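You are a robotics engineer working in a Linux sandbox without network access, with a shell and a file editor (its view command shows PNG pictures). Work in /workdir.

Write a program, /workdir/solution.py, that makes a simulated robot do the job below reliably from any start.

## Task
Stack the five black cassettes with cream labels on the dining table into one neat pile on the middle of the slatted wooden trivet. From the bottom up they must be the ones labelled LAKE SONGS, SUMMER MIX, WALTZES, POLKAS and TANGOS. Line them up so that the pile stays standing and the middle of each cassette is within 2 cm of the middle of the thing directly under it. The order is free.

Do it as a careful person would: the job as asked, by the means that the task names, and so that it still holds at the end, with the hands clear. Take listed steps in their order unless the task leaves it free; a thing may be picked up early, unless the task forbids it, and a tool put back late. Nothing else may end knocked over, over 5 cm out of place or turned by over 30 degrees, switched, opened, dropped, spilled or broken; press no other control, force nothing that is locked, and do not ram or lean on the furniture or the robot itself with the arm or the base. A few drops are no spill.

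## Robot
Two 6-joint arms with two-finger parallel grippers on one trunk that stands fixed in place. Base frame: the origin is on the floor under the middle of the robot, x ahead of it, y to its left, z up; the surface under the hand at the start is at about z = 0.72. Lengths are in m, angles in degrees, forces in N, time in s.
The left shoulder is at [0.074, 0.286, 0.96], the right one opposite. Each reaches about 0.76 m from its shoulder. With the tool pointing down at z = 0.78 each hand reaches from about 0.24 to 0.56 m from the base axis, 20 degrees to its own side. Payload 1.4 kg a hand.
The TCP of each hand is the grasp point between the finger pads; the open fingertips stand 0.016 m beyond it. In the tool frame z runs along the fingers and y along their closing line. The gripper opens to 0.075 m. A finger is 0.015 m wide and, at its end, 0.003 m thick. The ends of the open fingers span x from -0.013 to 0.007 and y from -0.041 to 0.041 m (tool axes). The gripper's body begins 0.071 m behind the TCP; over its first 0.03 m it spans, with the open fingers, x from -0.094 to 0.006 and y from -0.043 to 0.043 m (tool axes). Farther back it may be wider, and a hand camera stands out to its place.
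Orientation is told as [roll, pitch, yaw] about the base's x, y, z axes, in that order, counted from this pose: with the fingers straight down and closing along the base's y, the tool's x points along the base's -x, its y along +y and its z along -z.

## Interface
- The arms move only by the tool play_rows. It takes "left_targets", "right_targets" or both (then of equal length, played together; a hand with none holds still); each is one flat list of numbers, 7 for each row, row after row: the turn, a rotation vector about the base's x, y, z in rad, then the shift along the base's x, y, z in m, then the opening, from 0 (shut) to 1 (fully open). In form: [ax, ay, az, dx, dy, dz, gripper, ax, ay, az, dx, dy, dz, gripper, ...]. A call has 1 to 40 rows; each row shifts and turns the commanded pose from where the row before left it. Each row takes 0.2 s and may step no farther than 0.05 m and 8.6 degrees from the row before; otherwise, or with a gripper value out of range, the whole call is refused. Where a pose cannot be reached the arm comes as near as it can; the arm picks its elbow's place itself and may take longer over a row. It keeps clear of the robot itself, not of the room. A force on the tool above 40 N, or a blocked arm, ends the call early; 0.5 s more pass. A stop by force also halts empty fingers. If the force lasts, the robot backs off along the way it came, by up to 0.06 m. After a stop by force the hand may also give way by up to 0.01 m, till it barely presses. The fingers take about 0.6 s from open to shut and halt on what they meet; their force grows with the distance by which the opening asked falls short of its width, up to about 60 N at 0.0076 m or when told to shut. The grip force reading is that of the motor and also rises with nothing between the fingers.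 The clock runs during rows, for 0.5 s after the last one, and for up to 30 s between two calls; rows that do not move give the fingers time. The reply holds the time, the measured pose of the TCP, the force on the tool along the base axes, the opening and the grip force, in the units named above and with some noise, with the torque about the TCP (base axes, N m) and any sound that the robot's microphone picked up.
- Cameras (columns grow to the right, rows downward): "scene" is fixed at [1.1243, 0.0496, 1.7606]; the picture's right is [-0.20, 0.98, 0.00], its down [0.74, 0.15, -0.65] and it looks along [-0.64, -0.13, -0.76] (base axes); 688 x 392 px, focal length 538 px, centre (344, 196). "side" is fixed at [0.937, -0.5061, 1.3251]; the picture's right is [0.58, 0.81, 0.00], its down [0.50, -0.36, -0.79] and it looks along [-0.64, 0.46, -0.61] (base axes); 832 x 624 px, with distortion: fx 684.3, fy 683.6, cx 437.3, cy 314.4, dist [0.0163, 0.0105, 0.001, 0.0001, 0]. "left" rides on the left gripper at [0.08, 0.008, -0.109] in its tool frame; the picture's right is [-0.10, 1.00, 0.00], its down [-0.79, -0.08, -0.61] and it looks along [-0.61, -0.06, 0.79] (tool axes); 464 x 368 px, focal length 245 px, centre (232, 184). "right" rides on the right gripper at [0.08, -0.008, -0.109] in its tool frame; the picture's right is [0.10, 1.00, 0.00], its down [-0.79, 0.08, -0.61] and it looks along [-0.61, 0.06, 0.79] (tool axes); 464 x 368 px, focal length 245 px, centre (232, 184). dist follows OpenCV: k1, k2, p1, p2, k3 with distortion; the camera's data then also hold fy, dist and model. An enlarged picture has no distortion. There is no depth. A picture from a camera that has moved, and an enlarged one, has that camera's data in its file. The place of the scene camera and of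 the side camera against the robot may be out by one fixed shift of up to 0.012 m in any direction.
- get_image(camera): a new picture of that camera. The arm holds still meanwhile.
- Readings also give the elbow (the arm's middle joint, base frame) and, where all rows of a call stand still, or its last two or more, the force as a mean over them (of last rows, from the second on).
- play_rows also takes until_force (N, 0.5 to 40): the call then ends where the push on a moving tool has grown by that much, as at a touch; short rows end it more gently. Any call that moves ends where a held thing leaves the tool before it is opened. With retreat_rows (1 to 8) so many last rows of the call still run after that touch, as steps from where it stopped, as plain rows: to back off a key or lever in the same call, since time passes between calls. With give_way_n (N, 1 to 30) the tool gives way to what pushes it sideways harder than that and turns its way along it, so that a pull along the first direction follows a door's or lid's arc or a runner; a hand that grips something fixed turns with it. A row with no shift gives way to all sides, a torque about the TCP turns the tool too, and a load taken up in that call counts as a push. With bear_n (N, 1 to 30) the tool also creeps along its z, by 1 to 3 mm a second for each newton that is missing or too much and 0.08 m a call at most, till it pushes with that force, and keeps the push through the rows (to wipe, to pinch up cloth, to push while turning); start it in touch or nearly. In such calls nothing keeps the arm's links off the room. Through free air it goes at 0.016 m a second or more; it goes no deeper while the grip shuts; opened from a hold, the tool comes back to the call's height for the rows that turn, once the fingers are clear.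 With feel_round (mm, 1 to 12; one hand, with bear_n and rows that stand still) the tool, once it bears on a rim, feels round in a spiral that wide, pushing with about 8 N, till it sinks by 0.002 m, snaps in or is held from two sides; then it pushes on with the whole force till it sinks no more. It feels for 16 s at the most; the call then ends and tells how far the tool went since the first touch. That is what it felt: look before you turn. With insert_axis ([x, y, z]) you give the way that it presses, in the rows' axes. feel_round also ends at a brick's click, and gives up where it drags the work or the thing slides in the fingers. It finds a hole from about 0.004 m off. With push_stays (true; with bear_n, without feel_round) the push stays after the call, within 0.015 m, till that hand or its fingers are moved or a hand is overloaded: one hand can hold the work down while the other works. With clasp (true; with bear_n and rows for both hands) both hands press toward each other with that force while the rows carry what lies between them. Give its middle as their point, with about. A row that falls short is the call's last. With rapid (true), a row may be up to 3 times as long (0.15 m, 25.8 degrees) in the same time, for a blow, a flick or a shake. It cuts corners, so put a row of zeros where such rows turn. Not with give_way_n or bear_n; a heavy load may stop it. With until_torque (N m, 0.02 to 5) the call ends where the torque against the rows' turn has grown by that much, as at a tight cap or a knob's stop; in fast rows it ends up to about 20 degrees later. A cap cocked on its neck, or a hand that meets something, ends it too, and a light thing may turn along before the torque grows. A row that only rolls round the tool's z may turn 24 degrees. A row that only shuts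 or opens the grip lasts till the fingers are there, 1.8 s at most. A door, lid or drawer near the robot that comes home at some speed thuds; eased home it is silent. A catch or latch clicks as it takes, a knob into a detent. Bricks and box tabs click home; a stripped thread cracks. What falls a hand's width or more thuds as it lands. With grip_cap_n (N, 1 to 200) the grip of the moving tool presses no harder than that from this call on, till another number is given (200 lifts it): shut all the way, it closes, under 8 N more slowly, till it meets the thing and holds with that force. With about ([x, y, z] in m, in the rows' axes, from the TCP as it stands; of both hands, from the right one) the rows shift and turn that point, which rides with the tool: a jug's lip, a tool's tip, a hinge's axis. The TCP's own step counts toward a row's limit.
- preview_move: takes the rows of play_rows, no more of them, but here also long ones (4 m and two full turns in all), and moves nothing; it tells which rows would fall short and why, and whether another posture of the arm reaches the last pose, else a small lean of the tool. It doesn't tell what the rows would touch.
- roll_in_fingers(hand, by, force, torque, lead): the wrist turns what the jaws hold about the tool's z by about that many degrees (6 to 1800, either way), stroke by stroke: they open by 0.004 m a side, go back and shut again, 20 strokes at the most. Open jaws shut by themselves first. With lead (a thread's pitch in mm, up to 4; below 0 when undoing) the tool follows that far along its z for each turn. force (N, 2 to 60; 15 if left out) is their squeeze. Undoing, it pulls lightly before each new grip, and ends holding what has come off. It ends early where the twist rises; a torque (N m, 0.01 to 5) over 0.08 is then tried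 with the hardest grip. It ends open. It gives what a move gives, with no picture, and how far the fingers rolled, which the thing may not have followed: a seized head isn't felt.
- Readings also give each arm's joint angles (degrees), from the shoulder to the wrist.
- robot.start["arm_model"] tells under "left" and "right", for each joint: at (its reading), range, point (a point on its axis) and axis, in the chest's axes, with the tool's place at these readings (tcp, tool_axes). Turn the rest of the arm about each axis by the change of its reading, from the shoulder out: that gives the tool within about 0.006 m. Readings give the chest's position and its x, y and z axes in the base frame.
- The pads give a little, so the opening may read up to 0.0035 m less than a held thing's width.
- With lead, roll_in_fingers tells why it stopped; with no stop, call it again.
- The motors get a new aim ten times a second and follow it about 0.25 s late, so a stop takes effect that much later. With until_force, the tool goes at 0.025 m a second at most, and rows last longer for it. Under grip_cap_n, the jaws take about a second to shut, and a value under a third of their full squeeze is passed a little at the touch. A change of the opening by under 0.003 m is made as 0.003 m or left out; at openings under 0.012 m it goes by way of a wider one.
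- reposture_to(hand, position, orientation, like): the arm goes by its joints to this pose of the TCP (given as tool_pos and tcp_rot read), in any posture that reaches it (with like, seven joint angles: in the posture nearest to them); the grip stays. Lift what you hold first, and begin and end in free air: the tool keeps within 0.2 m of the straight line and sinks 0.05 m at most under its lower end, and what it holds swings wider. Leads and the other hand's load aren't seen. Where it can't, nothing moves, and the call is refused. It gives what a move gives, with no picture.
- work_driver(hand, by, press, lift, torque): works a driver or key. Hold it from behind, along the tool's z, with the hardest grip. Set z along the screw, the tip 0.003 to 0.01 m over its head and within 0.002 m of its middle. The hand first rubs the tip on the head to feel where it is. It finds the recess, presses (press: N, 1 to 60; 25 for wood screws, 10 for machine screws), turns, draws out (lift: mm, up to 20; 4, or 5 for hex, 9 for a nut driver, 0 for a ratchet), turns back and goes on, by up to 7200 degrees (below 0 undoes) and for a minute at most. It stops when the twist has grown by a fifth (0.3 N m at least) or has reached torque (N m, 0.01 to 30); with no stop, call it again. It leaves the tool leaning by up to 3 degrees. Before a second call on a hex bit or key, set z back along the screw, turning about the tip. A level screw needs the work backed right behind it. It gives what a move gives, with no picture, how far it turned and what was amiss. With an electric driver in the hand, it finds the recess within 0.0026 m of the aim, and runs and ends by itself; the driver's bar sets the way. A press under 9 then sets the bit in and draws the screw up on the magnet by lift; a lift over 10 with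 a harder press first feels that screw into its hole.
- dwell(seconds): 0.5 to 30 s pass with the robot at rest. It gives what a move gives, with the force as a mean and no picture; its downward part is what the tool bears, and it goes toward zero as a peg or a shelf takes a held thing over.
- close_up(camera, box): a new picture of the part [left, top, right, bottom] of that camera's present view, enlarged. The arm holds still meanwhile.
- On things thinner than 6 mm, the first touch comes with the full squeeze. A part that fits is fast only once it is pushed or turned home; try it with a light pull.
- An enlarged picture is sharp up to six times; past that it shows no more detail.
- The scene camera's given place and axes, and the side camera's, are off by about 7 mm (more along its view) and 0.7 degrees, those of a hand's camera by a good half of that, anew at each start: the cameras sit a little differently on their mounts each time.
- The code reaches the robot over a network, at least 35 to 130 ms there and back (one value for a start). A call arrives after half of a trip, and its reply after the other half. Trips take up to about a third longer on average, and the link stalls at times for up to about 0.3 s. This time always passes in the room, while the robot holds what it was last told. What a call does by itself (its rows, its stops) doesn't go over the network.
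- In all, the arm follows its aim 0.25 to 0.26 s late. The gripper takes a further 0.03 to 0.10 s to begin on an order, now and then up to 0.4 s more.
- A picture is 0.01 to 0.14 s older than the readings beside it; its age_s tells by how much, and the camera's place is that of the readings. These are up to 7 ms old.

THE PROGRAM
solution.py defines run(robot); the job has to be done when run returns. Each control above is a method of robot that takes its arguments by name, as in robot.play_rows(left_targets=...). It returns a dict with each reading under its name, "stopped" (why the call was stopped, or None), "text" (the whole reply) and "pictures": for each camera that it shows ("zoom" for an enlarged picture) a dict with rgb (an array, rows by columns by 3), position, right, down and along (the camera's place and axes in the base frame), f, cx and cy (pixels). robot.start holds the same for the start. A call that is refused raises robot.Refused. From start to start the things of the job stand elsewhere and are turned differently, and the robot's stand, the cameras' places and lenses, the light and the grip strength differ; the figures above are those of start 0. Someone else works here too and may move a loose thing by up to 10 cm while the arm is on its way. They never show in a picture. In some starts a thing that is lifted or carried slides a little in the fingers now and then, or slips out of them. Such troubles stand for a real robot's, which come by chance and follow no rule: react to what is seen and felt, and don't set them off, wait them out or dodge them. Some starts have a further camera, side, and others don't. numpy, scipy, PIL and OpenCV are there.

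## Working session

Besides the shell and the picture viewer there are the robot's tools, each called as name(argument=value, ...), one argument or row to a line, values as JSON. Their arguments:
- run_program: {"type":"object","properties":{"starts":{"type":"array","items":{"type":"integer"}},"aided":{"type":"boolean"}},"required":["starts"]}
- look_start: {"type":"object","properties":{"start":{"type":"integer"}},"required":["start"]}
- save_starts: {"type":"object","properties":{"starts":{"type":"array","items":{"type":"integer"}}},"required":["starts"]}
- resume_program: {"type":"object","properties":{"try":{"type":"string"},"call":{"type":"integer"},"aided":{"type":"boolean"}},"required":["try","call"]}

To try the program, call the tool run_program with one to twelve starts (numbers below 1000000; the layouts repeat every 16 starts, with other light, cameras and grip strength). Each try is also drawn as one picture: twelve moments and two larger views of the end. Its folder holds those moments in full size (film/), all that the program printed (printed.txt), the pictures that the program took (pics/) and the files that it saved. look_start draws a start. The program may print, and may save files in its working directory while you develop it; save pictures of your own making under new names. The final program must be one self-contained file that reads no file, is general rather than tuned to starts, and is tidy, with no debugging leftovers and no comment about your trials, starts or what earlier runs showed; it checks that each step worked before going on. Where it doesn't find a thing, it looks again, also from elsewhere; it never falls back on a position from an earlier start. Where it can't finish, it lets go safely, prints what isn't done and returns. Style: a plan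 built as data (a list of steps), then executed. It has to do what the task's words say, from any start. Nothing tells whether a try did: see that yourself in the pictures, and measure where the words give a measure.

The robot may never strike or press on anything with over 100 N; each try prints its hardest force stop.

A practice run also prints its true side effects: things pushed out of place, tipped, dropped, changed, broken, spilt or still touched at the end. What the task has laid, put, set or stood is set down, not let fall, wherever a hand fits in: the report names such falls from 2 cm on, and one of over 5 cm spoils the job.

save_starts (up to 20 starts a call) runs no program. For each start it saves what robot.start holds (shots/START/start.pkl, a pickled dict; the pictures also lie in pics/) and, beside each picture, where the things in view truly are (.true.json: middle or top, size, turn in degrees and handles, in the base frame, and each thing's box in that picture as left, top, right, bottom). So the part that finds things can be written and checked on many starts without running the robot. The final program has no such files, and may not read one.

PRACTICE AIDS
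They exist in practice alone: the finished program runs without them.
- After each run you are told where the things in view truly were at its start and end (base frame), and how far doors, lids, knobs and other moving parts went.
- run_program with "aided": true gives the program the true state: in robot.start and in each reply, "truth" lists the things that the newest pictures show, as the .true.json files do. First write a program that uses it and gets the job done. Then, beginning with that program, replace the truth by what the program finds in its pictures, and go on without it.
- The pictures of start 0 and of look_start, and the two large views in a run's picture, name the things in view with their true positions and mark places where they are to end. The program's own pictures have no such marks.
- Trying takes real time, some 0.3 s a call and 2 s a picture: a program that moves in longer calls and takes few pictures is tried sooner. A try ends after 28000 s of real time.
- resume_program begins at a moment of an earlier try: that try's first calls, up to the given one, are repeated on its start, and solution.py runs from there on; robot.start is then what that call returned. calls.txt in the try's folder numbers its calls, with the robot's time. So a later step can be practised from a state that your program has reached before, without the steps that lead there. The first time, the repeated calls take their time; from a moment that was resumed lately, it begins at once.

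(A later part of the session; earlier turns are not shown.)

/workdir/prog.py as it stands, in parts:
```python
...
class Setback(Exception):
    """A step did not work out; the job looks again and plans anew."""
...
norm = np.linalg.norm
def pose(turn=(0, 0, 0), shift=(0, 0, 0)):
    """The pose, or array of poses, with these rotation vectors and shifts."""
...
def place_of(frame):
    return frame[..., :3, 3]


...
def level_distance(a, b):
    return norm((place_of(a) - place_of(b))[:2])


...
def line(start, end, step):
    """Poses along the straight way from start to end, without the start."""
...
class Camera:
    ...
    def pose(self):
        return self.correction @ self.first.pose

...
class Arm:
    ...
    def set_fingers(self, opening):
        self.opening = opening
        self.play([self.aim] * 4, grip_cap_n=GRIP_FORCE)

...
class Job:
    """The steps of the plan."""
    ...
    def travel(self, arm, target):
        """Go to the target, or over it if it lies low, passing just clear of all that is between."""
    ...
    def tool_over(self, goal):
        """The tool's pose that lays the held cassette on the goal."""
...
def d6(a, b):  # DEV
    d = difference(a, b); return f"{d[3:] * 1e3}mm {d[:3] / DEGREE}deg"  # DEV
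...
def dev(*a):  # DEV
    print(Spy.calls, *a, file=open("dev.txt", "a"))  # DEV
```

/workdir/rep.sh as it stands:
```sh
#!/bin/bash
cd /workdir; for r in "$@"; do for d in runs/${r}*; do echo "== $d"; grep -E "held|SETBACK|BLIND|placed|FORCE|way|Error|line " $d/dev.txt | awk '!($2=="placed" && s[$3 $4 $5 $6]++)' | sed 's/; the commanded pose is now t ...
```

```bash
cd /workdir && ./rep.sh 018; grep -h PREVIEW runs/018*/dev.txt; cat runs/018_start11/dev.txt | cut -c1-200 | sed -n 1,200p | grep -v settle | grep -v feel
```

```text
== runs/018_start10
56 way LAKE SONGS None 3.1 ['take', 'put'] heading -10 inward 0.0
75 FORCE 14.1
77 held seen 1.95 [ 0.5 -0.8 1.7]mm [ 0. -0.6 0.1]deg
90 placed LAKE SONGS [-1.4 -1.1 11. ]mm [ 0. 0. -31.]deg
90 way SUMMER MIX None 1.97 ['take', 'put'] heading -10 inward 0.0018
108 held seen 1.92 [ 1.2 -2.9 1. ]mm [-0.3 -0.3 0.4]deg
122 placed SUMMER MIX [ 0.3 1.7 11. ]mm [ 0. 0. -0.]deg
122 way WALTZES None 2.56 ['take', 'put'] heading -10 inward 0.0013
140 held seen 2.0 [0.3 1. 3. ]mm [ 0. -0.3 0.7]deg
153 placed WALTZES [ 0.2 -0.2 11. ]mm [ -0. -0. -179.9]deg
153 way POLKAS None 1.5 ['take', 'put'] heading 170 inward 0.0012
168 held seen 2.0 [0.5 0.5 3. ]mm [ 0.2 -0.5 0.3]deg
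181 placed POLKAS [-2.7 -1.5 11. ]mm [0. 0. 0.1]deg
181 way TANGOS None 1.74 ['take', 'put'] heading 170 inward 0.0027
197 held seen 1.97 [-0.4 -0.2 1.4]mm [-0.2 -0.3 0.2]deg
210 placed TANGOS [ 1.7 1.4 11. ]mm [0. 0. 0.1]deg
== runs/018_start11
52 way LAKE SONGS None 2.98 ['take', 'put'] heading 5 inward 0.0
70 held seen 0 None
86 placed LAKE SONGS [ 1.2 -1.3 11. ]mm [ 0. 0. -16.9]deg
86 way SUMMER MIX None 2.76 ['take', 'put'] heading 5 inward 0.0017
105 held seen 0 None
118 placed SUMMER MIX [-0.5 3.4 11. ]mm [ -0. -0. -179.6]deg
118 way WALTZES None 1.59 ['take', 'put'] heading -174 inward 0.001
135 STOPPED stopped in row 4 (right hand): the held thing left the tool ['t: 173.1', "right joints allow a turn about the tool's z of: [150.
135 SETBACK take the right arm was stopped: stopped in row 4 (right hand): the held thing left the tool 
143 way WALTZES None 1.61 ['take', 'put'] heading -174 inward 0.001
158 STOPPED stopped in row 12 (right hand): the held thing left the tool ['t: 203.1', "right joints allow a turn about the tool's z of: [130
158 SETBACK put the right arm was stopped: stopped in row 12 (right hand): the held thing left the tool 
176 way WALTZES None 1.6 ['take', 'put'] heading -174 inward 0.001
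196 held seen 0.61 [-1. -1.3 -0.9]mm [-0.4 -0.3 0.4]deg
211 placed WALTZES [ 0.8 0.1 11. ]mm [0. 0. 0.4]deg
211 way POLKAS None 1.62 ['take', 'put'] heading -174 inward 0.0014
232 held seen 0.53 [-0.1 0.2 -1. ]mm [ 0. -0.2 0.1]deg
247 placed POLKAS [ 2.4 0.2 11. ]mm [0. 0. 0.5]deg
247 way TANGOS None 2.25 ['take', 'put'] heading -174 inward 0.0026
256 SETBACK take TANGOS is not where it was 
271 placed POLKAS [ 2.3 0.2 11. ]mm [0. 0. 0.5]deg
271 way TANGOS None 2.87 ['take', 'put'] heading -174 inward 0.0025
290 held seen 0.65 [-1. -1.3 -3.2]mm [-0.9 -0.1 0.3]deg
299 placed TANGOS [-1.2 -2.9 11. ]mm [ -0. -0. -179.8]deg
== runs/018_start14
57 way LAKE SONGS None 1.86 ['take', 'put'] heading -5 inward 0.0
76 held seen 2.0 [ 0.8 -0.4 -0.4]mm [-0.2 -0.5 -0.3]deg
91 placed LAKE SONGS [ 0.1 -1.1 11. ]mm [ 0. 0. -53.9]deg
91 way SUMMER MIX None 1.26 ['take', 'put'] heading -5 inward 0.0011
108 held seen 0.55 [-0.1 0.8 0. ]mm [-0.4 -0.7 0.2]deg
124 placed SUMMER MIX [-0.6 2.9 11. ]mm [0. 0. 0.2]deg
124 way WALTZES None 1.16 ['take', 'put'] heading -5 inward 0.0004
143 held seen 1.71 [-0.1 0.7 2.4]mm [ 0.2 -0.4 0.2]deg
157 placed WALTZES [ 1.3 1.3 11. ]mm [ -0. -0. -179.7]deg
157 way POLKAS None 1.17 ['take', 'put'] heading 176 inward 0.0011
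175 held seen 0.73 [-0.2 0.5 1.4]mm [-0.3 0.8 0.1]deg
188 placed POLKAS [ 0.6 -0.3 11. ]mm [0. 0. 0.3]deg
188 way TANGOS None 1.2 ['take', 'put'] heading 176 inward 0.0011
205 held seen 0.76 [-0.3 0.1 0.9]mm [ 0. -0.3 -0. ]deg
218 placed TANGOS [ 1.6 -0.8 11. ]mm [0. 0. 0.2]deg
== runs/018_start2
54 way LAKE SONGS None 1.01 ['take', 'put'] heading 5 inward 0.0
70 held seen 1.95 [ 1.1 -0.6 -0.5]mm [-0. -0.2 -0.2]deg
85 placed LAKE SONGS [-0.7 0.2 11. ]mm [ 0. 0. -57.9]deg
85 way SUMMER MIX None 1.83 ['take', 'put'] heading 5 inward 0.0007
102 held seen 1.75 [ 0.4 1.7 -2.3]mm [-0.7 0.1 -0.1]deg
115 placed SUMMER MIX [-1. 0.7 11. ]mm [ -0. -0. -179.9]deg
115 way WALTZES None 1.18 ['take', 'put'] heading -175 inward 0.0013
134 held seen 1.91 [-0.2 2. 0.5]mm [-0.4 -0.1 -0.1]deg
147 placed WALTZES [-0.2 -0.1 11. ]mm [ 0. 0. -0.]deg
147 way POLKAS None 1.03 ['take', 'put'] heading -175 inward 0.0014
163 held seen 1.96 [-0.3 -2.6 0.8]mm [-0.1 -0.1 -0.3]deg
175 placed POLKAS [-0.5 0.4 11. ]mm [ 0. 0. 179.9]deg
175 way TANGOS None 1.24 ['take', 'put'] heading 5 inward 0.0017
190 held seen 1.92 [-1.5 1.8 0.2]mm [-0.4 0. 0. ]deg
200 placed TANGOS [ 1.9 0.5 11. ]mm [ 0. 0. 179.9]deg
== runs/018_start3
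55 way LAKE SONGS None 2.05 ['take', 'put'] heading -10 inward 0.0
72 held seen 1.78 [ 0.9 -0.3 -4.3]mm [ 0.5 0.4 -0.1]deg
90 placed LAKE SONGS [ 2.4 -3. 11. ]mm [ -0. -0. -110.1]deg
90 way SUMMER MIX None 1.17 ['take', 'put'] heading -10 inward 0.0039
108 held seen 0.84 [-1.1 0.3 -1.3]mm [-0.4 -0.3 0.1]deg
124 placed SUMMER MIX [-1.1 1.3 11. ]mm [0. 0. 0.6]deg
124 way WALTZES None 1.17 ['take', 'put'] heading -10 inward 0.003
133 SETBACK take WALTZES is not where it was 
150 way WALTZES None 1.17 ['take', 'put'] heading -10 inward 0.003
171 held seen 1.83 [-0.3 -0.6 1.7]mm [-0.3 -0.3 -0. ]deg
184 placed WALTZES [ 0. -0.4 11. ]mm [ 0. 0. 179.7]deg
184 way POLKAS None 1.2 ['take', 'put'] heading 170 inward 0.0032
202 held seen 1.78 [-1.5 1.4 0.6]mm [-0.3 -0.2 0.2]deg
214 placed POLKAS [ 2. -0.2 11. ]mm [ 0. 0. -0.]deg
214 way TANGOS None 2.56 ['take', 'put'] heading 170 inward 0.0039
230 held seen 0.68 [-0.2 -1. 0.7]mm [-0.2 -0.1 0.2]deg
244 placed TANGOS [ 1. -0.2 11. ]mm [ -0. -0. -179.7]deg
== runs/018_start5
52 way LAKE SONGS None 2.65 ['take', 'put'] heading 0 inward 0.0
68 held seen 1.9 [-0.3 -0. -0.3]mm [ 0.3 -0.9 0.1]deg
84 placed LAKE SONGS [-0.8 -1.9 11. ]mm [ -0. -0. -178.1]deg
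84 way SUMMER MIX None 3.23 ['take', 'put'] heading 0 inward 0.0021
101 held seen 1.92 [0. 0.9 0.6]mm [-0.3 -1.3 -0. ]deg
115 placed SUMMER MIX [ 1.6 2. 11. ]mm [ -0. -0. -179.8]deg
115 way WALTZES None 1.34 ['take', 'put'] heading -180 inward 0.0009
130 held seen 1.89 [-0.9 -1.9 -0.2]mm [ 0.4 -0.7 -0.1]deg
142 placed WALTZES [ 0.3 -1.7 11. ]mm [ -0. -0. -180.]deg
142 way POLKAS None 1.26 ['take', 'put'] heading 0 inward 0.0018
155 STOPPED stopped in row 5 (left hand): the held thing left the tool ['t: 205.9', "left joints allow a turn about the tool's z of: [70.0, 
155 SETBACK put the left arm was stopped: stopped in row 5 (left hand): the held thing left the tool 
162 way POLKAS None 1.26 ['take', 'put'] heading 0 inward 0.0018
179 held seen 1.89 [-0.6 -1.5 0.3]mm [ 0.2 -0.6 -0.2]deg
192 placed POLKAS [-0.6 -0.9 11. ]mm [ 0. 0. -0.]deg
192 way TANGOS None 1.67 ['take', 'put'] heading 0 inward 0.0022
208 held seen 1.97 [0.5 0.5 0.5]mm [-0.3 -1.4 -0.2]deg
221 placed TANGOS [-3.2 2.7 11. ]mm [ -0. -0. -179.9]deg
== runs/018_start6
53 way LAKE SONGS None 2.75 ['take', 'put'] heading -5 inward 0.0
71 held seen 0.99 [-1.3 -0.6 -1. ]mm [ 0.1 -0.1 -0.2]deg
88 placed LAKE SONGS [-0.8 0.5 11. ]mm [ 0. 0. -14.8]deg
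88 way SUMMER MIX None 1.55 ['take', 'put'] heading -6 inward 0.001
96 SETBACK take SUMMER MIX is not where it was 
114 placed LAKE SONGS [-0.8 0.6 11. ]mm [ 0. 0. -14.8]deg
114 way SUMMER MIX None 1.84 ['take', 'put'] heading -6 inward 0.001
130 held seen 0.82 [-0. -0. -2.6]mm [-0.2 -0. 0.2]deg
143 placed SUMMER MIX [ 0.9 1.4 11. ]mm [0. 0. 0.4]deg
143 way WALTZES None 1.46 ['take', 'put'] heading -5 inward 0.0013
163 held seen 0.84 [ 0.3 -0.3 0.9]mm [-0.3 -0.2 -0. ]deg
178 placed WALTZES [ 2. -0.3 11. ]mm [ 0. 0. 179.9]deg
178 way POLKAS None 1.51 ['take', 'put'] heading 174 inward 0.0013
194 held seen 0.79 [-0.5 1.4 0.6]mm [ 0.1 -0.2 0.4]deg
207 placed POLKAS [ 1. 1.8 11. ]mm [0. 0. 0.2]deg
207 way TANGOS None 1.56 ['take', 'put'] heading 175 inward 0.0023
225 held seen 0.79 [-0.4 -0.2 -0.5]mm [ 0.1 -0.1 0.1]deg
237 placed TANGOS [-0.2 0.1 11. ]mm [0. 0. 0.3]deg
== runs/018_start8
53 way LAKE SONGS None 3.67 ['take', 'put'] heading -10 inward 0.0
73 held seen 2.0 [-2.2 -1.6 -1.6]mm [ 0.4 0.1 -0.3]deg
90 placed LAKE SONGS [ 1.1 -2.1 11. ]mm [ -0. -0. -176.1]deg
90 way SUMMER MIX None 1.05 ['take', 'put'] heading -10 inward 0.0024
99 SETBACK take SUMMER MIX is not where it was 
117 way SUMMER MIX None 1.12 ['take', 'put'] heading -10 inward 0.0024
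132 held seen 1.96 [-1.3 1.8 0.5]mm [ 0.4 -0.2 0.1]deg
149 placed SUMMER MIX [ 0.2 0.9 11. ]mm [0. 0. 0.1]deg
149 way WALTZES None 1.04 ['take', 'put'] heading -10 inward 0.002
167 held seen 1.88 [1.4 0.5 1.9]mm [-0.5 -0.1 -0.1]deg
180 placed WALTZES [-0.4 0.7 11. ]mm [ -0. -0. -179.9]deg
180 way POLKAS None 1.05 ['take', 'put'] heading 170 inward 0.0016
197 held seen 1.88 [-0.2 0.6 0.4]mm [-0.2 0.2 -0. ]deg
209 placed POLKAS [-0.3 -1.4 11. ]mm [ 0. 0. -0.1]deg
209 way TANGOS None 1.78 ['take', 'put'] heading 170 inward 0.0022
225 held seen 1.92 [ 0.3 -0.1 0.5]mm [-0.6 0.2 -0.2]deg
236 placed TANGOS [-0.3 0.6 11. ]mm [0. 0. 0.2]deg
== runs/018_start9
60 way LAKE SONGS None 2.99 ['take', 'put'] heading 0 inward 0.0
78 held seen 0 None
93 placed LAKE SONGS [ 1.3 -1.4 11. ]mm [ 0. 0. -87.]deg
93 way SUMMER MIX None 1.75 ['take', 'put'] heading 0 inward 0.0019
109 held seen 0.53 [-0.4 -2.1 -2.4]mm [-0.4 -0.1 0.4]deg
125 placed SUMMER MIX [ 0.2 -0.4 11. ]mm [0. 0. 0.]deg
125 way WALTZES None 1.37 ['take', 'put'] heading 0 inward 0.0022
145 held seen 0.68 [ 0.1 -0.8 2.5]mm [ 0.4 -0.3 0.3]deg
161 placed WALTZES [ 0.9 -0.1 11. ]mm [ -0. -0. -179.9]deg
161 way POLKAS None 1.39 ['take', 'put'] heading -180 inward 0.0025
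181 held seen 0.68 [-0.3 0.7 0.7]mm [ 0.3 -0.4 0.4]deg
195 placed POLKAS [ 1.5 1.6 11. ]mm [0. 0. 0.3]deg
195 way TANGOS None 1.49 ['take', 'put'] heading -180 inward 0.0027
213 held seen 0.67 [-0.2 -1.2 0.7]mm [ 0.3 -0.3 -0.1]deg
225 placed TANGOS [ 0.2 0.9 11. ]mm [0. 0. 0.1]deg
2       reset [-1.3 -1.  -0.4]mm [-0.2  0.1  0. ]deg -> [-1.3 -1.  -0.4]mm [-0.2  0.1  0. ]deg
22    trivet scene 0.82 0.77 0.0022
27    fingers left [ 0.1 -1.   0. ] 0.41 misfit 0.002 0.002
29    guide LAKE SONGS 2.0 [ 1.8  2.  -0.7]mm [-1.2 -0.8  2. ]deg True
32    guide WALTZES 2.0 [-2.  -3.6  1.8]mm [-0.5  0.1  0.1]deg True
35    guide POLKAS 2.0 [0.8 0.  3.6]mm [-0.8 -0.   0.1]deg True
37       reset [ 0.6 -0.8 -0. ]mm [-0.1  0.2 -0.1]deg -> [ 0.4 -0.7  0.1]mm [-0.1  0.2 -0. ]deg
42    fingers right [ 5.7 -3.4 -8.5] 0.07 misfit 0.009 0.013
45    guide SUMMER MIX 2.0 [ 5.9 10.6 -0.4]mm [-2.  -1.5  3.6]deg True
47    guide TANGOS 2.0 [-0.6  1.  -0.3]mm [-0.4  0.3 -0.1]deg True
50    guide POLKAS 2.0 [2.6 4.4 3.1]mm [0.6 0.  0.2]deg True
52       reset [ 2.6 -0.6 -1.8]mm [-0.1  0.2  0.2]deg -> [ 1.8 -0.7 -1.8]mm [0.  0.3 0.1]deg
52    way LAKE SONGS None 2.98 ['take', 'put'] heading 5 inward 0.0
52    approach LAKE SONGS left lean 44 [-19.5   0.    6. ]
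56    guide LAKE SONGS 1.87 [-3.9 -0.1 -2. ]mm [-0.2  0.6 -0.1]deg True
60    guide LAKE SONGS 1.78 [0.6 1.5 0.1]mm [ 0.  -0.1  0.2]deg True
63    down [-0.2  0.7  1. ]mm [ 0.2 -0.   0.1]deg
66    load LAKE SONGS 1.76 [ 0.6 -1.3 -0.3]mm [-0.2 -0.  -0. ]deg [-9.  -0.1 18.6]
68    load LAKE SONGS 0 None None
70    held seen 0 None
80       reset [-0.8 -0.8 -1.3]mm [-0.2  0.2 -0.1]deg -> [-0.8 -0.7 -1.3]mm [-0.2  0.2 -0.1]deg
81    trivet scene 0.49 0.49 0.001
86    placed LAKE SONGS [ 1.2 -1.3 11. ]mm [  0.    0.  -16.9]deg
86    way SUMMER MIX None 2.76 ['take', 'put'] heading 5 inward 0.0017
86    approach SUMMER MIX right lean 40 [ 6.5 -0.   6.5]
89    guide SUMMER MIX 2.0 [-3.1  1.4  0.7]mm [-0.5  0.6  0.4]deg True
93    guide SUMMER MIX 2.0 [ 0.6 -0.8  1. ]mm [ 0.2 -0.2 -0.1]deg True
98    down [ 0.7 -0.3  0.2]mm [-0.  -0.3  0. ]deg
101    load SUMMER MIX 2.0 [ 0.1 -0.  -0.2]mm [-0.1  0.1 -0.2]deg [-0.1  0.1  9. ]
103    load SUMMER MIX 0 None None
105    held seen 0 None
113       reset [ 0.3 -0.4 -0.2]mm [0.1 0.1 0.1]deg -> [ 0.6 -0.1 -0.3]mm [0.1 0.1 0.2]deg
114    trivet scene 0.45 0.45 0.001
118    placed SUMMER MIX [-0.5  3.4 11. ]mm [  -0.    -0.  -179.6]deg
118    way WALTZES None 1.59 ['take', 'put'] heading -174 inward 0.001
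118    approach WALTZES right lean 40 [18.5 -0.   6.5]
121    guide WALTZES 2.0 [5.8 2.1 7.4]mm [ 1.1 -0.   0.1]deg True
126    guide WALTZES 2.0 [ 0.6 -0.1  1.4]mm [ 0.1 -0.1 -0.1]deg True
133    down [-0.8 -0.8  1.2]mm [-0.1  0.   0. ]deg
135    STOPPED stopped in row 4 (right hand): the held thing left the tool; the commanded pose is now the measured one ['t: 173.1', "right joints allow a turn about the tool's z of: [150.0, -80.0]", '
135 SETBACK take the right arm was stopped: stopped in row 4 (right hand): the held thing left the tool; the commanded pose is now the measured one 
137       reset [-0.1  2.1 -2. ]mm [0.1 0.1 0.2]deg -> [-0.3  1.4 -1. ]mm [-0.   0.1  0.1]deg
139    trivet scene 0.45 0.45 0.001
143    placed LAKE SONGS [ 1.2 -1.3 11. ]mm [  0.    0.  -16.9]deg
143    placed SUMMER MIX [-0.5  3.4 11. ]mm [  -0.    -0.  -179.6]deg
143    way WALTZES None 1.61 ['take', 'put'] heading -174 inward 0.001
143    approach WALTZES right lean 40 [18.5 -0.   6.5]
146    guide WALTZES 2.0 [0.6 0.2 3. ]mm [0.8 0.3 0.3]deg True
151    guide WALTZES 2.0 [0.1 0.3 1.3]mm [ 0.2 -0.1 -0.2]deg True
154    down [ 1.  -0.3  1.1]mm [ 0.1 -0.1 -0.1]deg
157    load WALTZES 1.94 [ 0.3 -0.6 -0.7]mm [-0.2  0.2 -0. ]deg [-8.3  0.1 17. ]
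158    STOPPED stopped in row 12 (right hand): the held thing left the tool; the commanded pose is now the measured one ['t: 203.1', "right joints allow a turn about the tool's z of: [130.0, -100.0]",
158 SETBACK put the right arm was stopped: stopped in row 12 (right hand): the held thing left the tool; the commanded pose is now the measured one 
160       reset [-0.6  1.7 -0.3]mm [0.3 0.1 0. ]deg -> [-0.7  0.9 -0.3]mm [ 0.3 -0.  -0.1]deg
162    trivet scene 0.45 0.45 0.001
176    placed LAKE SONGS [ 1.2 -1.3 11. ]mm [  0.    0.  -16.9]deg
176    placed SUMMER MIX [-0.5  3.4 11. ]mm [  -0.    -0.  -179.6]deg
176    way WALTZES None 1.6 ['take', 'put'] heading -174 inward 0.001
176    approach WALTZES right lean 40 [18.5 -0.   6.5]
178    guide WALTZES 2.0 [0.9 0.4 0.3]mm [0.5 0.3 0.1]deg True
182    guide WALTZES 2.0 [-0.4 -0.   1.2]mm [ 0.1 -0.1 -0. ]deg True
189    down [0.8 0.4 0.8]mm [ 0.1 -0.1 -0.2]deg
192    load WALTZES 2.0 [-0.1 -0.4  0.2]mm [-0.  0. -0.]deg [-9.   0.1 17.2]
194    load WALTZES 0 None None
196    held seen 0.61 [-1.  -1.3 -0.9]mm [-0.4 -0.3  0.4]deg
207       reset [-0.9  0.6 -0.4]mm [ 0.  -0.   0.1]deg -> [-0.7  0.8 -0.5]mm [ 0.  -0.   0.1]deg
208    trivet scene 0.41 0.4 0.0014
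211    placed WALTZES [ 0.8  0.1 11. ]mm [0.  0.  0.4]deg
211    way POLKAS None 1.62 ['take', 'put'] heading -174 inward 0.0014
211    approach POLKAS right lean 40 [18.5 -0.   6.5]
214    guide POLKAS 2.0 [-0.7 -1.8 -4.6]mm [-0.3  0.4  0.4]deg True
218    guide POLKAS 2.0 [-0.7 -0.9  1.1]mm [ 0.   0.2 -0.3]deg True
225    down [-1.  -0.5 -0.6]mm [-0.1  0.3 -0.1]deg
228    load POLKAS 1.98 [-0.5  0.7  0.2]mm [ 0.4 -0.1  0.1]deg [-11.4   0.   17. ]
230    load POLKAS 0 None None
232    held seen 0.53 [-0.1  0.2 -1. ]mm [ 0.  -0.2  0.1]deg
244       reset [-0.8  0.7 -2.1]mm [0.3 0.3 0.2]deg -> [-0.7  0.8 -2.1]mm [0.3 0.3 0.3]deg
245    trivet scene 0.4 0.39 0.0022
247    placed POLKAS [ 2.4  0.2 11. ]mm [0.  0.  0.5]deg
247    way TANGOS None 2.25 ['take', 'put'] heading -174 inward 0.0026
247    approach TANGOS right lean 40 [18.5 -0.   6.5]
250    guide TANGOS 2.0 [-3.6  1.  -2.8]mm [-0.4  0.7  0.5]deg True
256 SETBACK take TANGOS is not where it was 
258       reset [ 0.   0.8 -0.2]mm [0.2 0.1 0. ]deg -> [ 0.1  0.8 -0.2]mm [0.2 0.1 0.2]deg
259    trivet scene 0.4 0.39 0.0022
271    placed LAKE SONGS [ 1.2 -1.3 11. ]mm [  0.    0.  -16.9]deg
271    placed SUMMER MIX [-0.5  3.4 11. ]mm [  -0.    -0.  -179.6]deg
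271    placed WALTZES [ 0.8  0.1 11. ]mm [0.  0.  0.4]deg
271    placed POLKAS [ 2.3  0.2 11. ]mm [0.  0.  0.5]deg
271    way TANGOS None 2.87 ['take', 'put'] heading -174 inward 0.0025
271    approach TANGOS right lean 40 [-18.5   0.    6.5]
273    guide TANGOS 2.0 [-1.6  1.3  0.3]mm [-0.2  0.6  0.6]deg True
277    guide TANGOS 2.0 [-0.7 -1.4 -0.6]mm [-0.1  0.  -0.3]deg True
283    down [1.  0.2 1.7]mm [ 0.  -0.2  0.2]deg
286    load TANGOS 2.0 [-0.2  2.2  0.2]mm [-0.2  0.1  0.1]deg [-9.4  0.1 18.4]
288    load TANGOS 0 None None
290    held seen 0.65 [-1.  -1.3 -3.2]mm [-0.9 -0.1  0.3]deg
297       reset [ 3.   0.4 -0.6]mm [-0.1  0.1 -0.1]deg -> [ 2.7 -0.1 -0.5]mm [-0.1  0.1 -0.1]deg
298    trivet scene 0.39 0.38 0.0014
299    placed TANGOS [-1.2 -2.9 11. ]mm [  -0.    -0.  -179.8]deg
```

View /workdir/runs/018_start11/film.png

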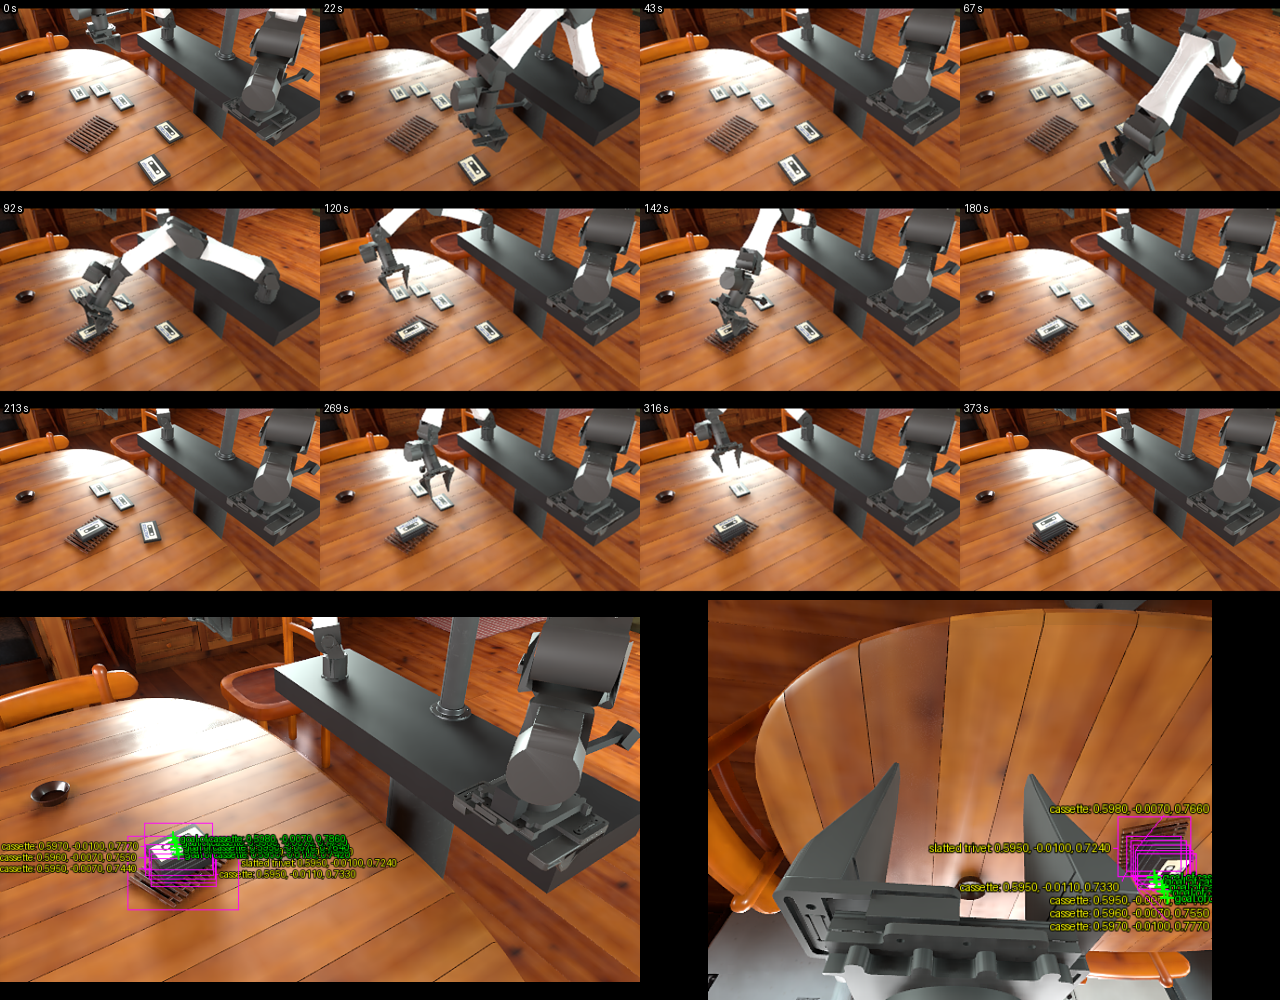

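```bash
cd /workdir && for f in $(grep -l "left the tool" runs/*/dev.txt); do d=$(dirname $f); grep "STOPPED.*left the tool" $f | while read n rest; do echo "$d call $n: $(echo $rest | cut -c1-40) | $(sed -n "$((n-4)),$((n))p" $d/calls.txt | awk '{printf "%s:%s ",$2,substr($4,1,4)}')"; done; done; grep -h "left the tool" runs/018_start11/dev.txt | head -1
```

```text
runs/010_start1 call 146: STOPPED stopped in row 5 (left hand): th | 166.3:play 168.3:play 169.8:play 169.9:clos 172.1:play 
runs/015_start15 call 65: STOPPED stopped in row 16 (left hand): t | 73.1:play 75.3:play 76.9:play 76.9:clos 80.5:play 
runs/015_start7 call 171: STOPPED stopped in row 8 (left hand): th | 222.2:play 224.2:play 225.5:play 225.6:clos 228.3:play 
runs/018_start11 call 135: STOPPED stopped in row 4 (right hand): t | 166.0:play 167.2:play 169.1:play 171.1:play 173.1:play 
runs/018_start11 call 158: STOPPED stopped in row 12 (right hand):  | 196.5:play 198.6:play 200.0:play 200.2:clos 203.1:play 
runs/018_start5 call 155: STOPPED stopped in row 5 (left hand): th | 199.2:play 201.2:play 202.6:play 202.9:clos 205.9:play 
135    STOPPED stopped in row 4 (right hand): the held thing left the tool; the commanded pose is now the measured one ['t: 173.1', "right joints allow a turn about the tool's z of: [150.0, -80.0]", 'stopped in row 4 (right hand): the held thing left the tool; the commanded pose is now the measured one']
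```

```bash
cd /workdir && cat > test_drop.py <<'E'


_put = Job.put
def put(self, goal):
    arm, title, in_hand = self.load
    if not hasattr(self, "rng"):
        self.rng = np.random.default_rng(int(abs(self.robot.start["left_joint angles"][0]) * 1000 + self.table.trivet[0, 3] * 1e5)); self.dropped = set()
    if title in self.dropped or level_distance(goal, self.table.trivet) > 0.03 or self.rng.random() < 0.35:
        return _put(self, goal)
    self.dropped.add(title)
    follow = arm.follow
    gap = self.rng.uniform(0.03, 0.095)
    def cut(path):
        near = norm((place_of(path @ in_hand) - place_of(goal))[:, :2], axis=1) < gap
        k = np.argmax(near) if near.any() else len(path) - 1
        end = path[k] if k == 0 else min(line(path[k - 1], path[k], 0.002), key=lambda p: abs(level_distance(p @ in_hand, goal) - gap))
        follow(np.array([*path[:k], end]))
    arm.follow = cut
    try: self.travel(arm, self.tool_over(goal))
    finally: arm.follow = follow
    dev("TESTDROP", title, d6(goal, arm.pose() @ in_hand))
    arm.set_fingers(1)
    raise Setback("test drop")
Job.put = put
MOST_SETBACKS = 12
E
cat prog.py test_drop.py > solution.py; sed -i 's/held|SETBACK/TESTDROP|held|SETBACK/' rep.sh
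```

```text
(no output)
```

run_program(
  starts=[0,1,2,3,5,6,8,14],
)

```text
start 0: the program ran to its end; ended at 481 s after 414 calls; force stops 0; side effects: none; picture: runs/019_start0/film.png
truly, at the start (base frame, m): cassette middle [0.49, 0.176, 0.725], turned -90.0 degrees; slatted trivet middle [0.547, -0.118, 0.724], turned 171.0 degrees; cassette middle [0.496, -0.404, 0.725], turned -90.0 degrees; cassette middle [0.283, 0.102, 0.725], turned -90.0 degrees; cassette middle [0.367, -0.048, 0.725], turned -90.0 degrees; cassette middle [0.311, -0.216, 0.725], turned -90.0 degrees
truly, at the end (base frame, m): cassette middle [0.548, -0.118, 0.733], turned -30.0 degrees; slatted trivet middle [0.547, -0.118, 0.724], turned 171.0 degrees; cassette middle [0.547, -0.119, 0.744], turned -30.0 degrees; cassette middle [0.55, -0.117, 0.755], turned 150.0 degrees; cassette middle [0.551, -0.116, 0.766], turned 150.0 degrees; cassette middle [0.549, -0.117, 0.777], turned 150.0 degrees
put: test drop
put: test drop
put: test drop
put: test drop
All five cassettes are stacked.

start 1: the program ran to its end; ended at 503 s after 447 calls; force stops 0; side effects: none; picture: runs/019_start1/film.png
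truly, at the start (base frame, m): cassette middle [0.468, 0.169, 0.725], turned -90.0 degrees; slatted trivet middle [0.535, 0.003, 0.724], turned -102.0 degrees; cassette middle [0.535, -0.197, 0.725], turned -90.0 degrees; cassette middle [0.386, 0.15, 0.725], turned -90.0 degrees; cassette middle [0.325, 0.028, 0.725], turned -90.0 degrees; cassette middle [0.349, -0.166, 0.725], turned -90.0 degrees
truly, at the end (base frame, m): cassette middle [0.537, 0.002, 0.733], turned 0.0 degrees; slatted trivet middle [0.535, 0.003, 0.724], turned -102.0 degrees; cassette middle [0.534, -0.082, 0.735], turned -145.0 degrees; cassette middle [0.386, 0.15, 0.725], turned -90.0 degrees; cassette middle [0.325, 0.028, 0.725], turned -90.0 degrees; cassette middle [0.349, -0.166, 0.725], turned -90.0 degrees
put: test drop
survey: could not find the trivet
survey: could not find the trivet
survey: could not find the trivet
survey: could not find the trivet
survey: could not find the trivet
survey: could not find the trivet
survey: could not find the trivet
survey: could not find the trivet
survey: could not find the trivet
survey: could not find the trivet
survey: could not find the trivet
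Not stacked: SUMMER MIX, WALTZES, POLKAS, TANGOS

start 2: the program ran to its end; ended at 435 s after 481 calls; force stops 0; side effects: none; picture: runs/019_start2/film.png
truly, at the start (base frame, m): cassette middle [0.48, 0.241, 0.725], turned -90.0 degrees; slatted trivet middle [0.525, 0.025, 0.724], turned 63.0 degrees; cassette middle [0.476, -0.301, 0.725], turned -90.0 degrees; cassette middle [0.277, 0.091, 0.725], turned -90.0 degrees; cassette middle [0.353, -0.042, 0.725], turned -90.0 degrees; cassette middle [0.387, -0.168, 0.725], turned -90.0 degrees
truly, at the end (base frame, m): cassette middle [0.527, 0.025, 0.733], turned 5.0 degrees; slatted trivet middle [0.525, 0.025, 0.724], turned 63.0 degrees; cassette middle [0.528, 0.024, 0.744], turned 5.0 degrees; cassette middle [0.528, 0.03, 0.755], turned 6.0 degrees; cassette middle [0.527, 0.029, 0.766], turned 6.0 degrees; cassette middle [0.527, 0.028, 0.777], turned -174.0 degrees
take: SUMMER MIX is not where it was
put: test drop
put: test drop
put: test drop
survey: could not find POLKAS
All five cassettes are stacked.

start 3: the program ran to its end; ended at 395 s after 303 calls; force stops 0; side effects: none; picture: runs/019_start3/film.png
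truly, at the start (base frame, m): cassette middle [0.43, 0.256, 0.725], turned -90.0 degrees; slatted trivet middle [0.555, -0.043, 0.724], turned 99.0 degrees; cassette middle [0.523, -0.389, 0.725], turned -90.0 degrees; cassette middle [0.311, 0.169, 0.725], turned -90.0 degrees; cassette middle [0.311, -0.024, 0.725], turned -90.0 degrees; cassette middle [0.331, -0.3, 0.725], turned -90.0 degrees
truly, at the end (base frame, m): cassette middle [0.559, -0.044, 0.733], turned -6.0 degrees; slatted trivet middle [0.555, -0.043, 0.724], turned 99.0 degrees; cassette middle [0.561, -0.041, 0.744], turned -6.0 degrees; cassette middle [0.56, -0.044, 0.755], turned 174.0 degrees; cassette middle [0.561, -0.044, 0.766], turned 174.0 degrees; cassette middle [0.56, -0.044, 0.777], turned -6.0 degrees
put: test drop
put: the right arm was stopped: stopped in row 6 (right hand): the held thing left the tool; the commanded pose is now the measured one
put: the right arm was stopped: stopped in row 5 (right hand): the held thing left the tool; the commanded pose is now the measured one
put: the right arm was stopped: stopped in row 5 (right hand): the held thing left the tool; the commanded pose is now the measured one
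All five cassettes are stacked.

start 5: the program ran to its end; ended at 388 s after 337 calls; force stops 0; side effects: none; picture: runs/019_start5/film.png
truly, at the start (base frame, m): cassette middle [0.561, 0.255, 0.725], turned -90.0 degrees; slatted trivet middle [0.556, 0.018, 0.724], turned 178.0 degrees; cassette middle [0.551, -0.26, 0.725], turned -90.0 degrees; cassette middle [0.31, 0.182, 0.725], turned -90.0 degrees; cassette middle [0.312, 0.018, 0.725], turned -90.0 degrees; cassette middle [0.418, -0.218, 0.725], turned -90.0 degrees
truly, at the end (base frame, m): cassette middle [0.557, 0.016, 0.733], turned 0.0 degrees; slatted trivet middle [0.556, 0.018, 0.724], turned 178.0 degrees; cassette middle [0.558, 0.017, 0.744], turned 0.0 degrees; cassette middle [0.562, 0.015, 0.755], turned -2.0 degrees; cassette middle [0.56, 0.015, 0.766], turned -2.0 degrees; cassette middle [0.558, 0.018, 0.777], turned 178.0 degrees
put: test drop
take: SUMMER MIX is not where it was
put: the left arm was stopped: stopped in row 11 (left hand): the held thing left the tool; the commanded pose is now the measured one
put: test drop
All five cassettes are stacked.

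start 6: the program ran to its end; ended at 368 s after 306 calls; force stops 0; side effects: none; picture: runs/019_start6/film.png
truly, at the start (base frame, m): cassette middle [0.513, 0.223, 0.725], turned -90.0 degrees; slatted trivet middle [0.584, -0.04, 0.724], turned -171.0 degrees; cassette middle [0.491, -0.257, 0.725], turned -90.0 degrees; cassette middle [0.326, 0.143, 0.725], turned -90.0 degrees; cassette middle [0.431, 0.03, 0.725], turned -90.0 degrees; cassette middle [0.404, -0.199, 0.725], turned -90.0 degrees
truly, at the end (base frame, m): cassette middle [0.583, -0.042, 0.733], turned -5.0 degrees; slatted trivet middle [0.584, -0.04, 0.724], turned -171.0 degrees; cassette middle [0.585, -0.041, 0.744], turned 175.0 degrees; cassette middle [0.591, -0.04, 0.755], turned 173.0 degrees; cassette middle [0.588, -0.038, 0.766], turned 173.0 degrees; cassette middle [0.587, -0.04, 0.777], turned 173.0 degrees
put: test drop
put: test drop
put: test drop
All five cassettes are stacked.

start 8: the program ran to its end; ended at 457 s after 395 calls; force stops 0; side effects: none; picture: runs/019_start8/film.png
truly, at the start (base frame, m): cassette middle [0.563, 0.244, 0.725], turned -90.0 degrees; slatted trivet middle [0.561, -0.067, 0.724], turned -14.0 degrees; cassette middle [0.478, -0.334, 0.725], turned -90.0 degrees; cassette middle [0.265, 0.08, 0.725], turned -90.0 degrees; cassette middle [0.411, -0.09, 0.725], turned -90.0 degrees; cassette middle [0.278, -0.242, 0.725], turned -90.0 degrees
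truly, at the end (base frame, m): cassette middle [0.563, -0.066, 0.733], turned -11.0 degrees; slatted trivet middle [0.561, -0.067, 0.724], turned -14.0 degrees; cassette middle [0.564, -0.064, 0.744], turned -11.0 degrees; cassette middle [0.566, -0.064, 0.755], turned 169.0 degrees; cassette middle [0.563, -0.066, 0.766], turned 170.0 degrees; cassette middle [0.564, -0.067, 0.777], turned 170.0 degrees
put: test drop
take: SUMMER MIX is not where it was
put: test drop
put: test drop
put: test drop
All five cassettes are stacked.

start 14: the program ran to its end; ended at 465 s after 418 calls; force stops 0; side effects: none; picture: runs/019_start14/film.png
truly, at the start (base frame, m): cassette middle [0.446, 0.194, 0.725], turned -90.0 degrees; slatted trivet middle [0.557, -0.05, 0.724], turned -131.0 degrees; cassette middle [0.531, -0.322, 0.725], turned -90.0 degrees; cassette middle [0.359, 0.148, 0.725], turned -90.0 degrees; cassette middle [0.327, -0.032, 0.725], turned -90.0 degrees; cassette middle [0.414, -0.184, 0.725], turned -90.0 degrees
truly, at the end (base frame, m): cassette middle [0.557, -0.052, 0.733], turned -5.0 degrees; slatted trivet middle [0.557, -0.05, 0.724], turned -131.0 degrees; cassette middle [0.559, -0.051, 0.744], turned -5.0 degrees; cassette middle [0.562, -0.05, 0.755], turned 175.0 degrees; cassette middle [0.563, -0.047, 0.766], turned 171.0 degrees; cassette middle [0.561, -0.049, 0.777], turned 172.0 degrees
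put: test drop
put: test drop
take: WALTZES is not where it was
put: test drop
put: test drop
All five cassettes are stacked.
```

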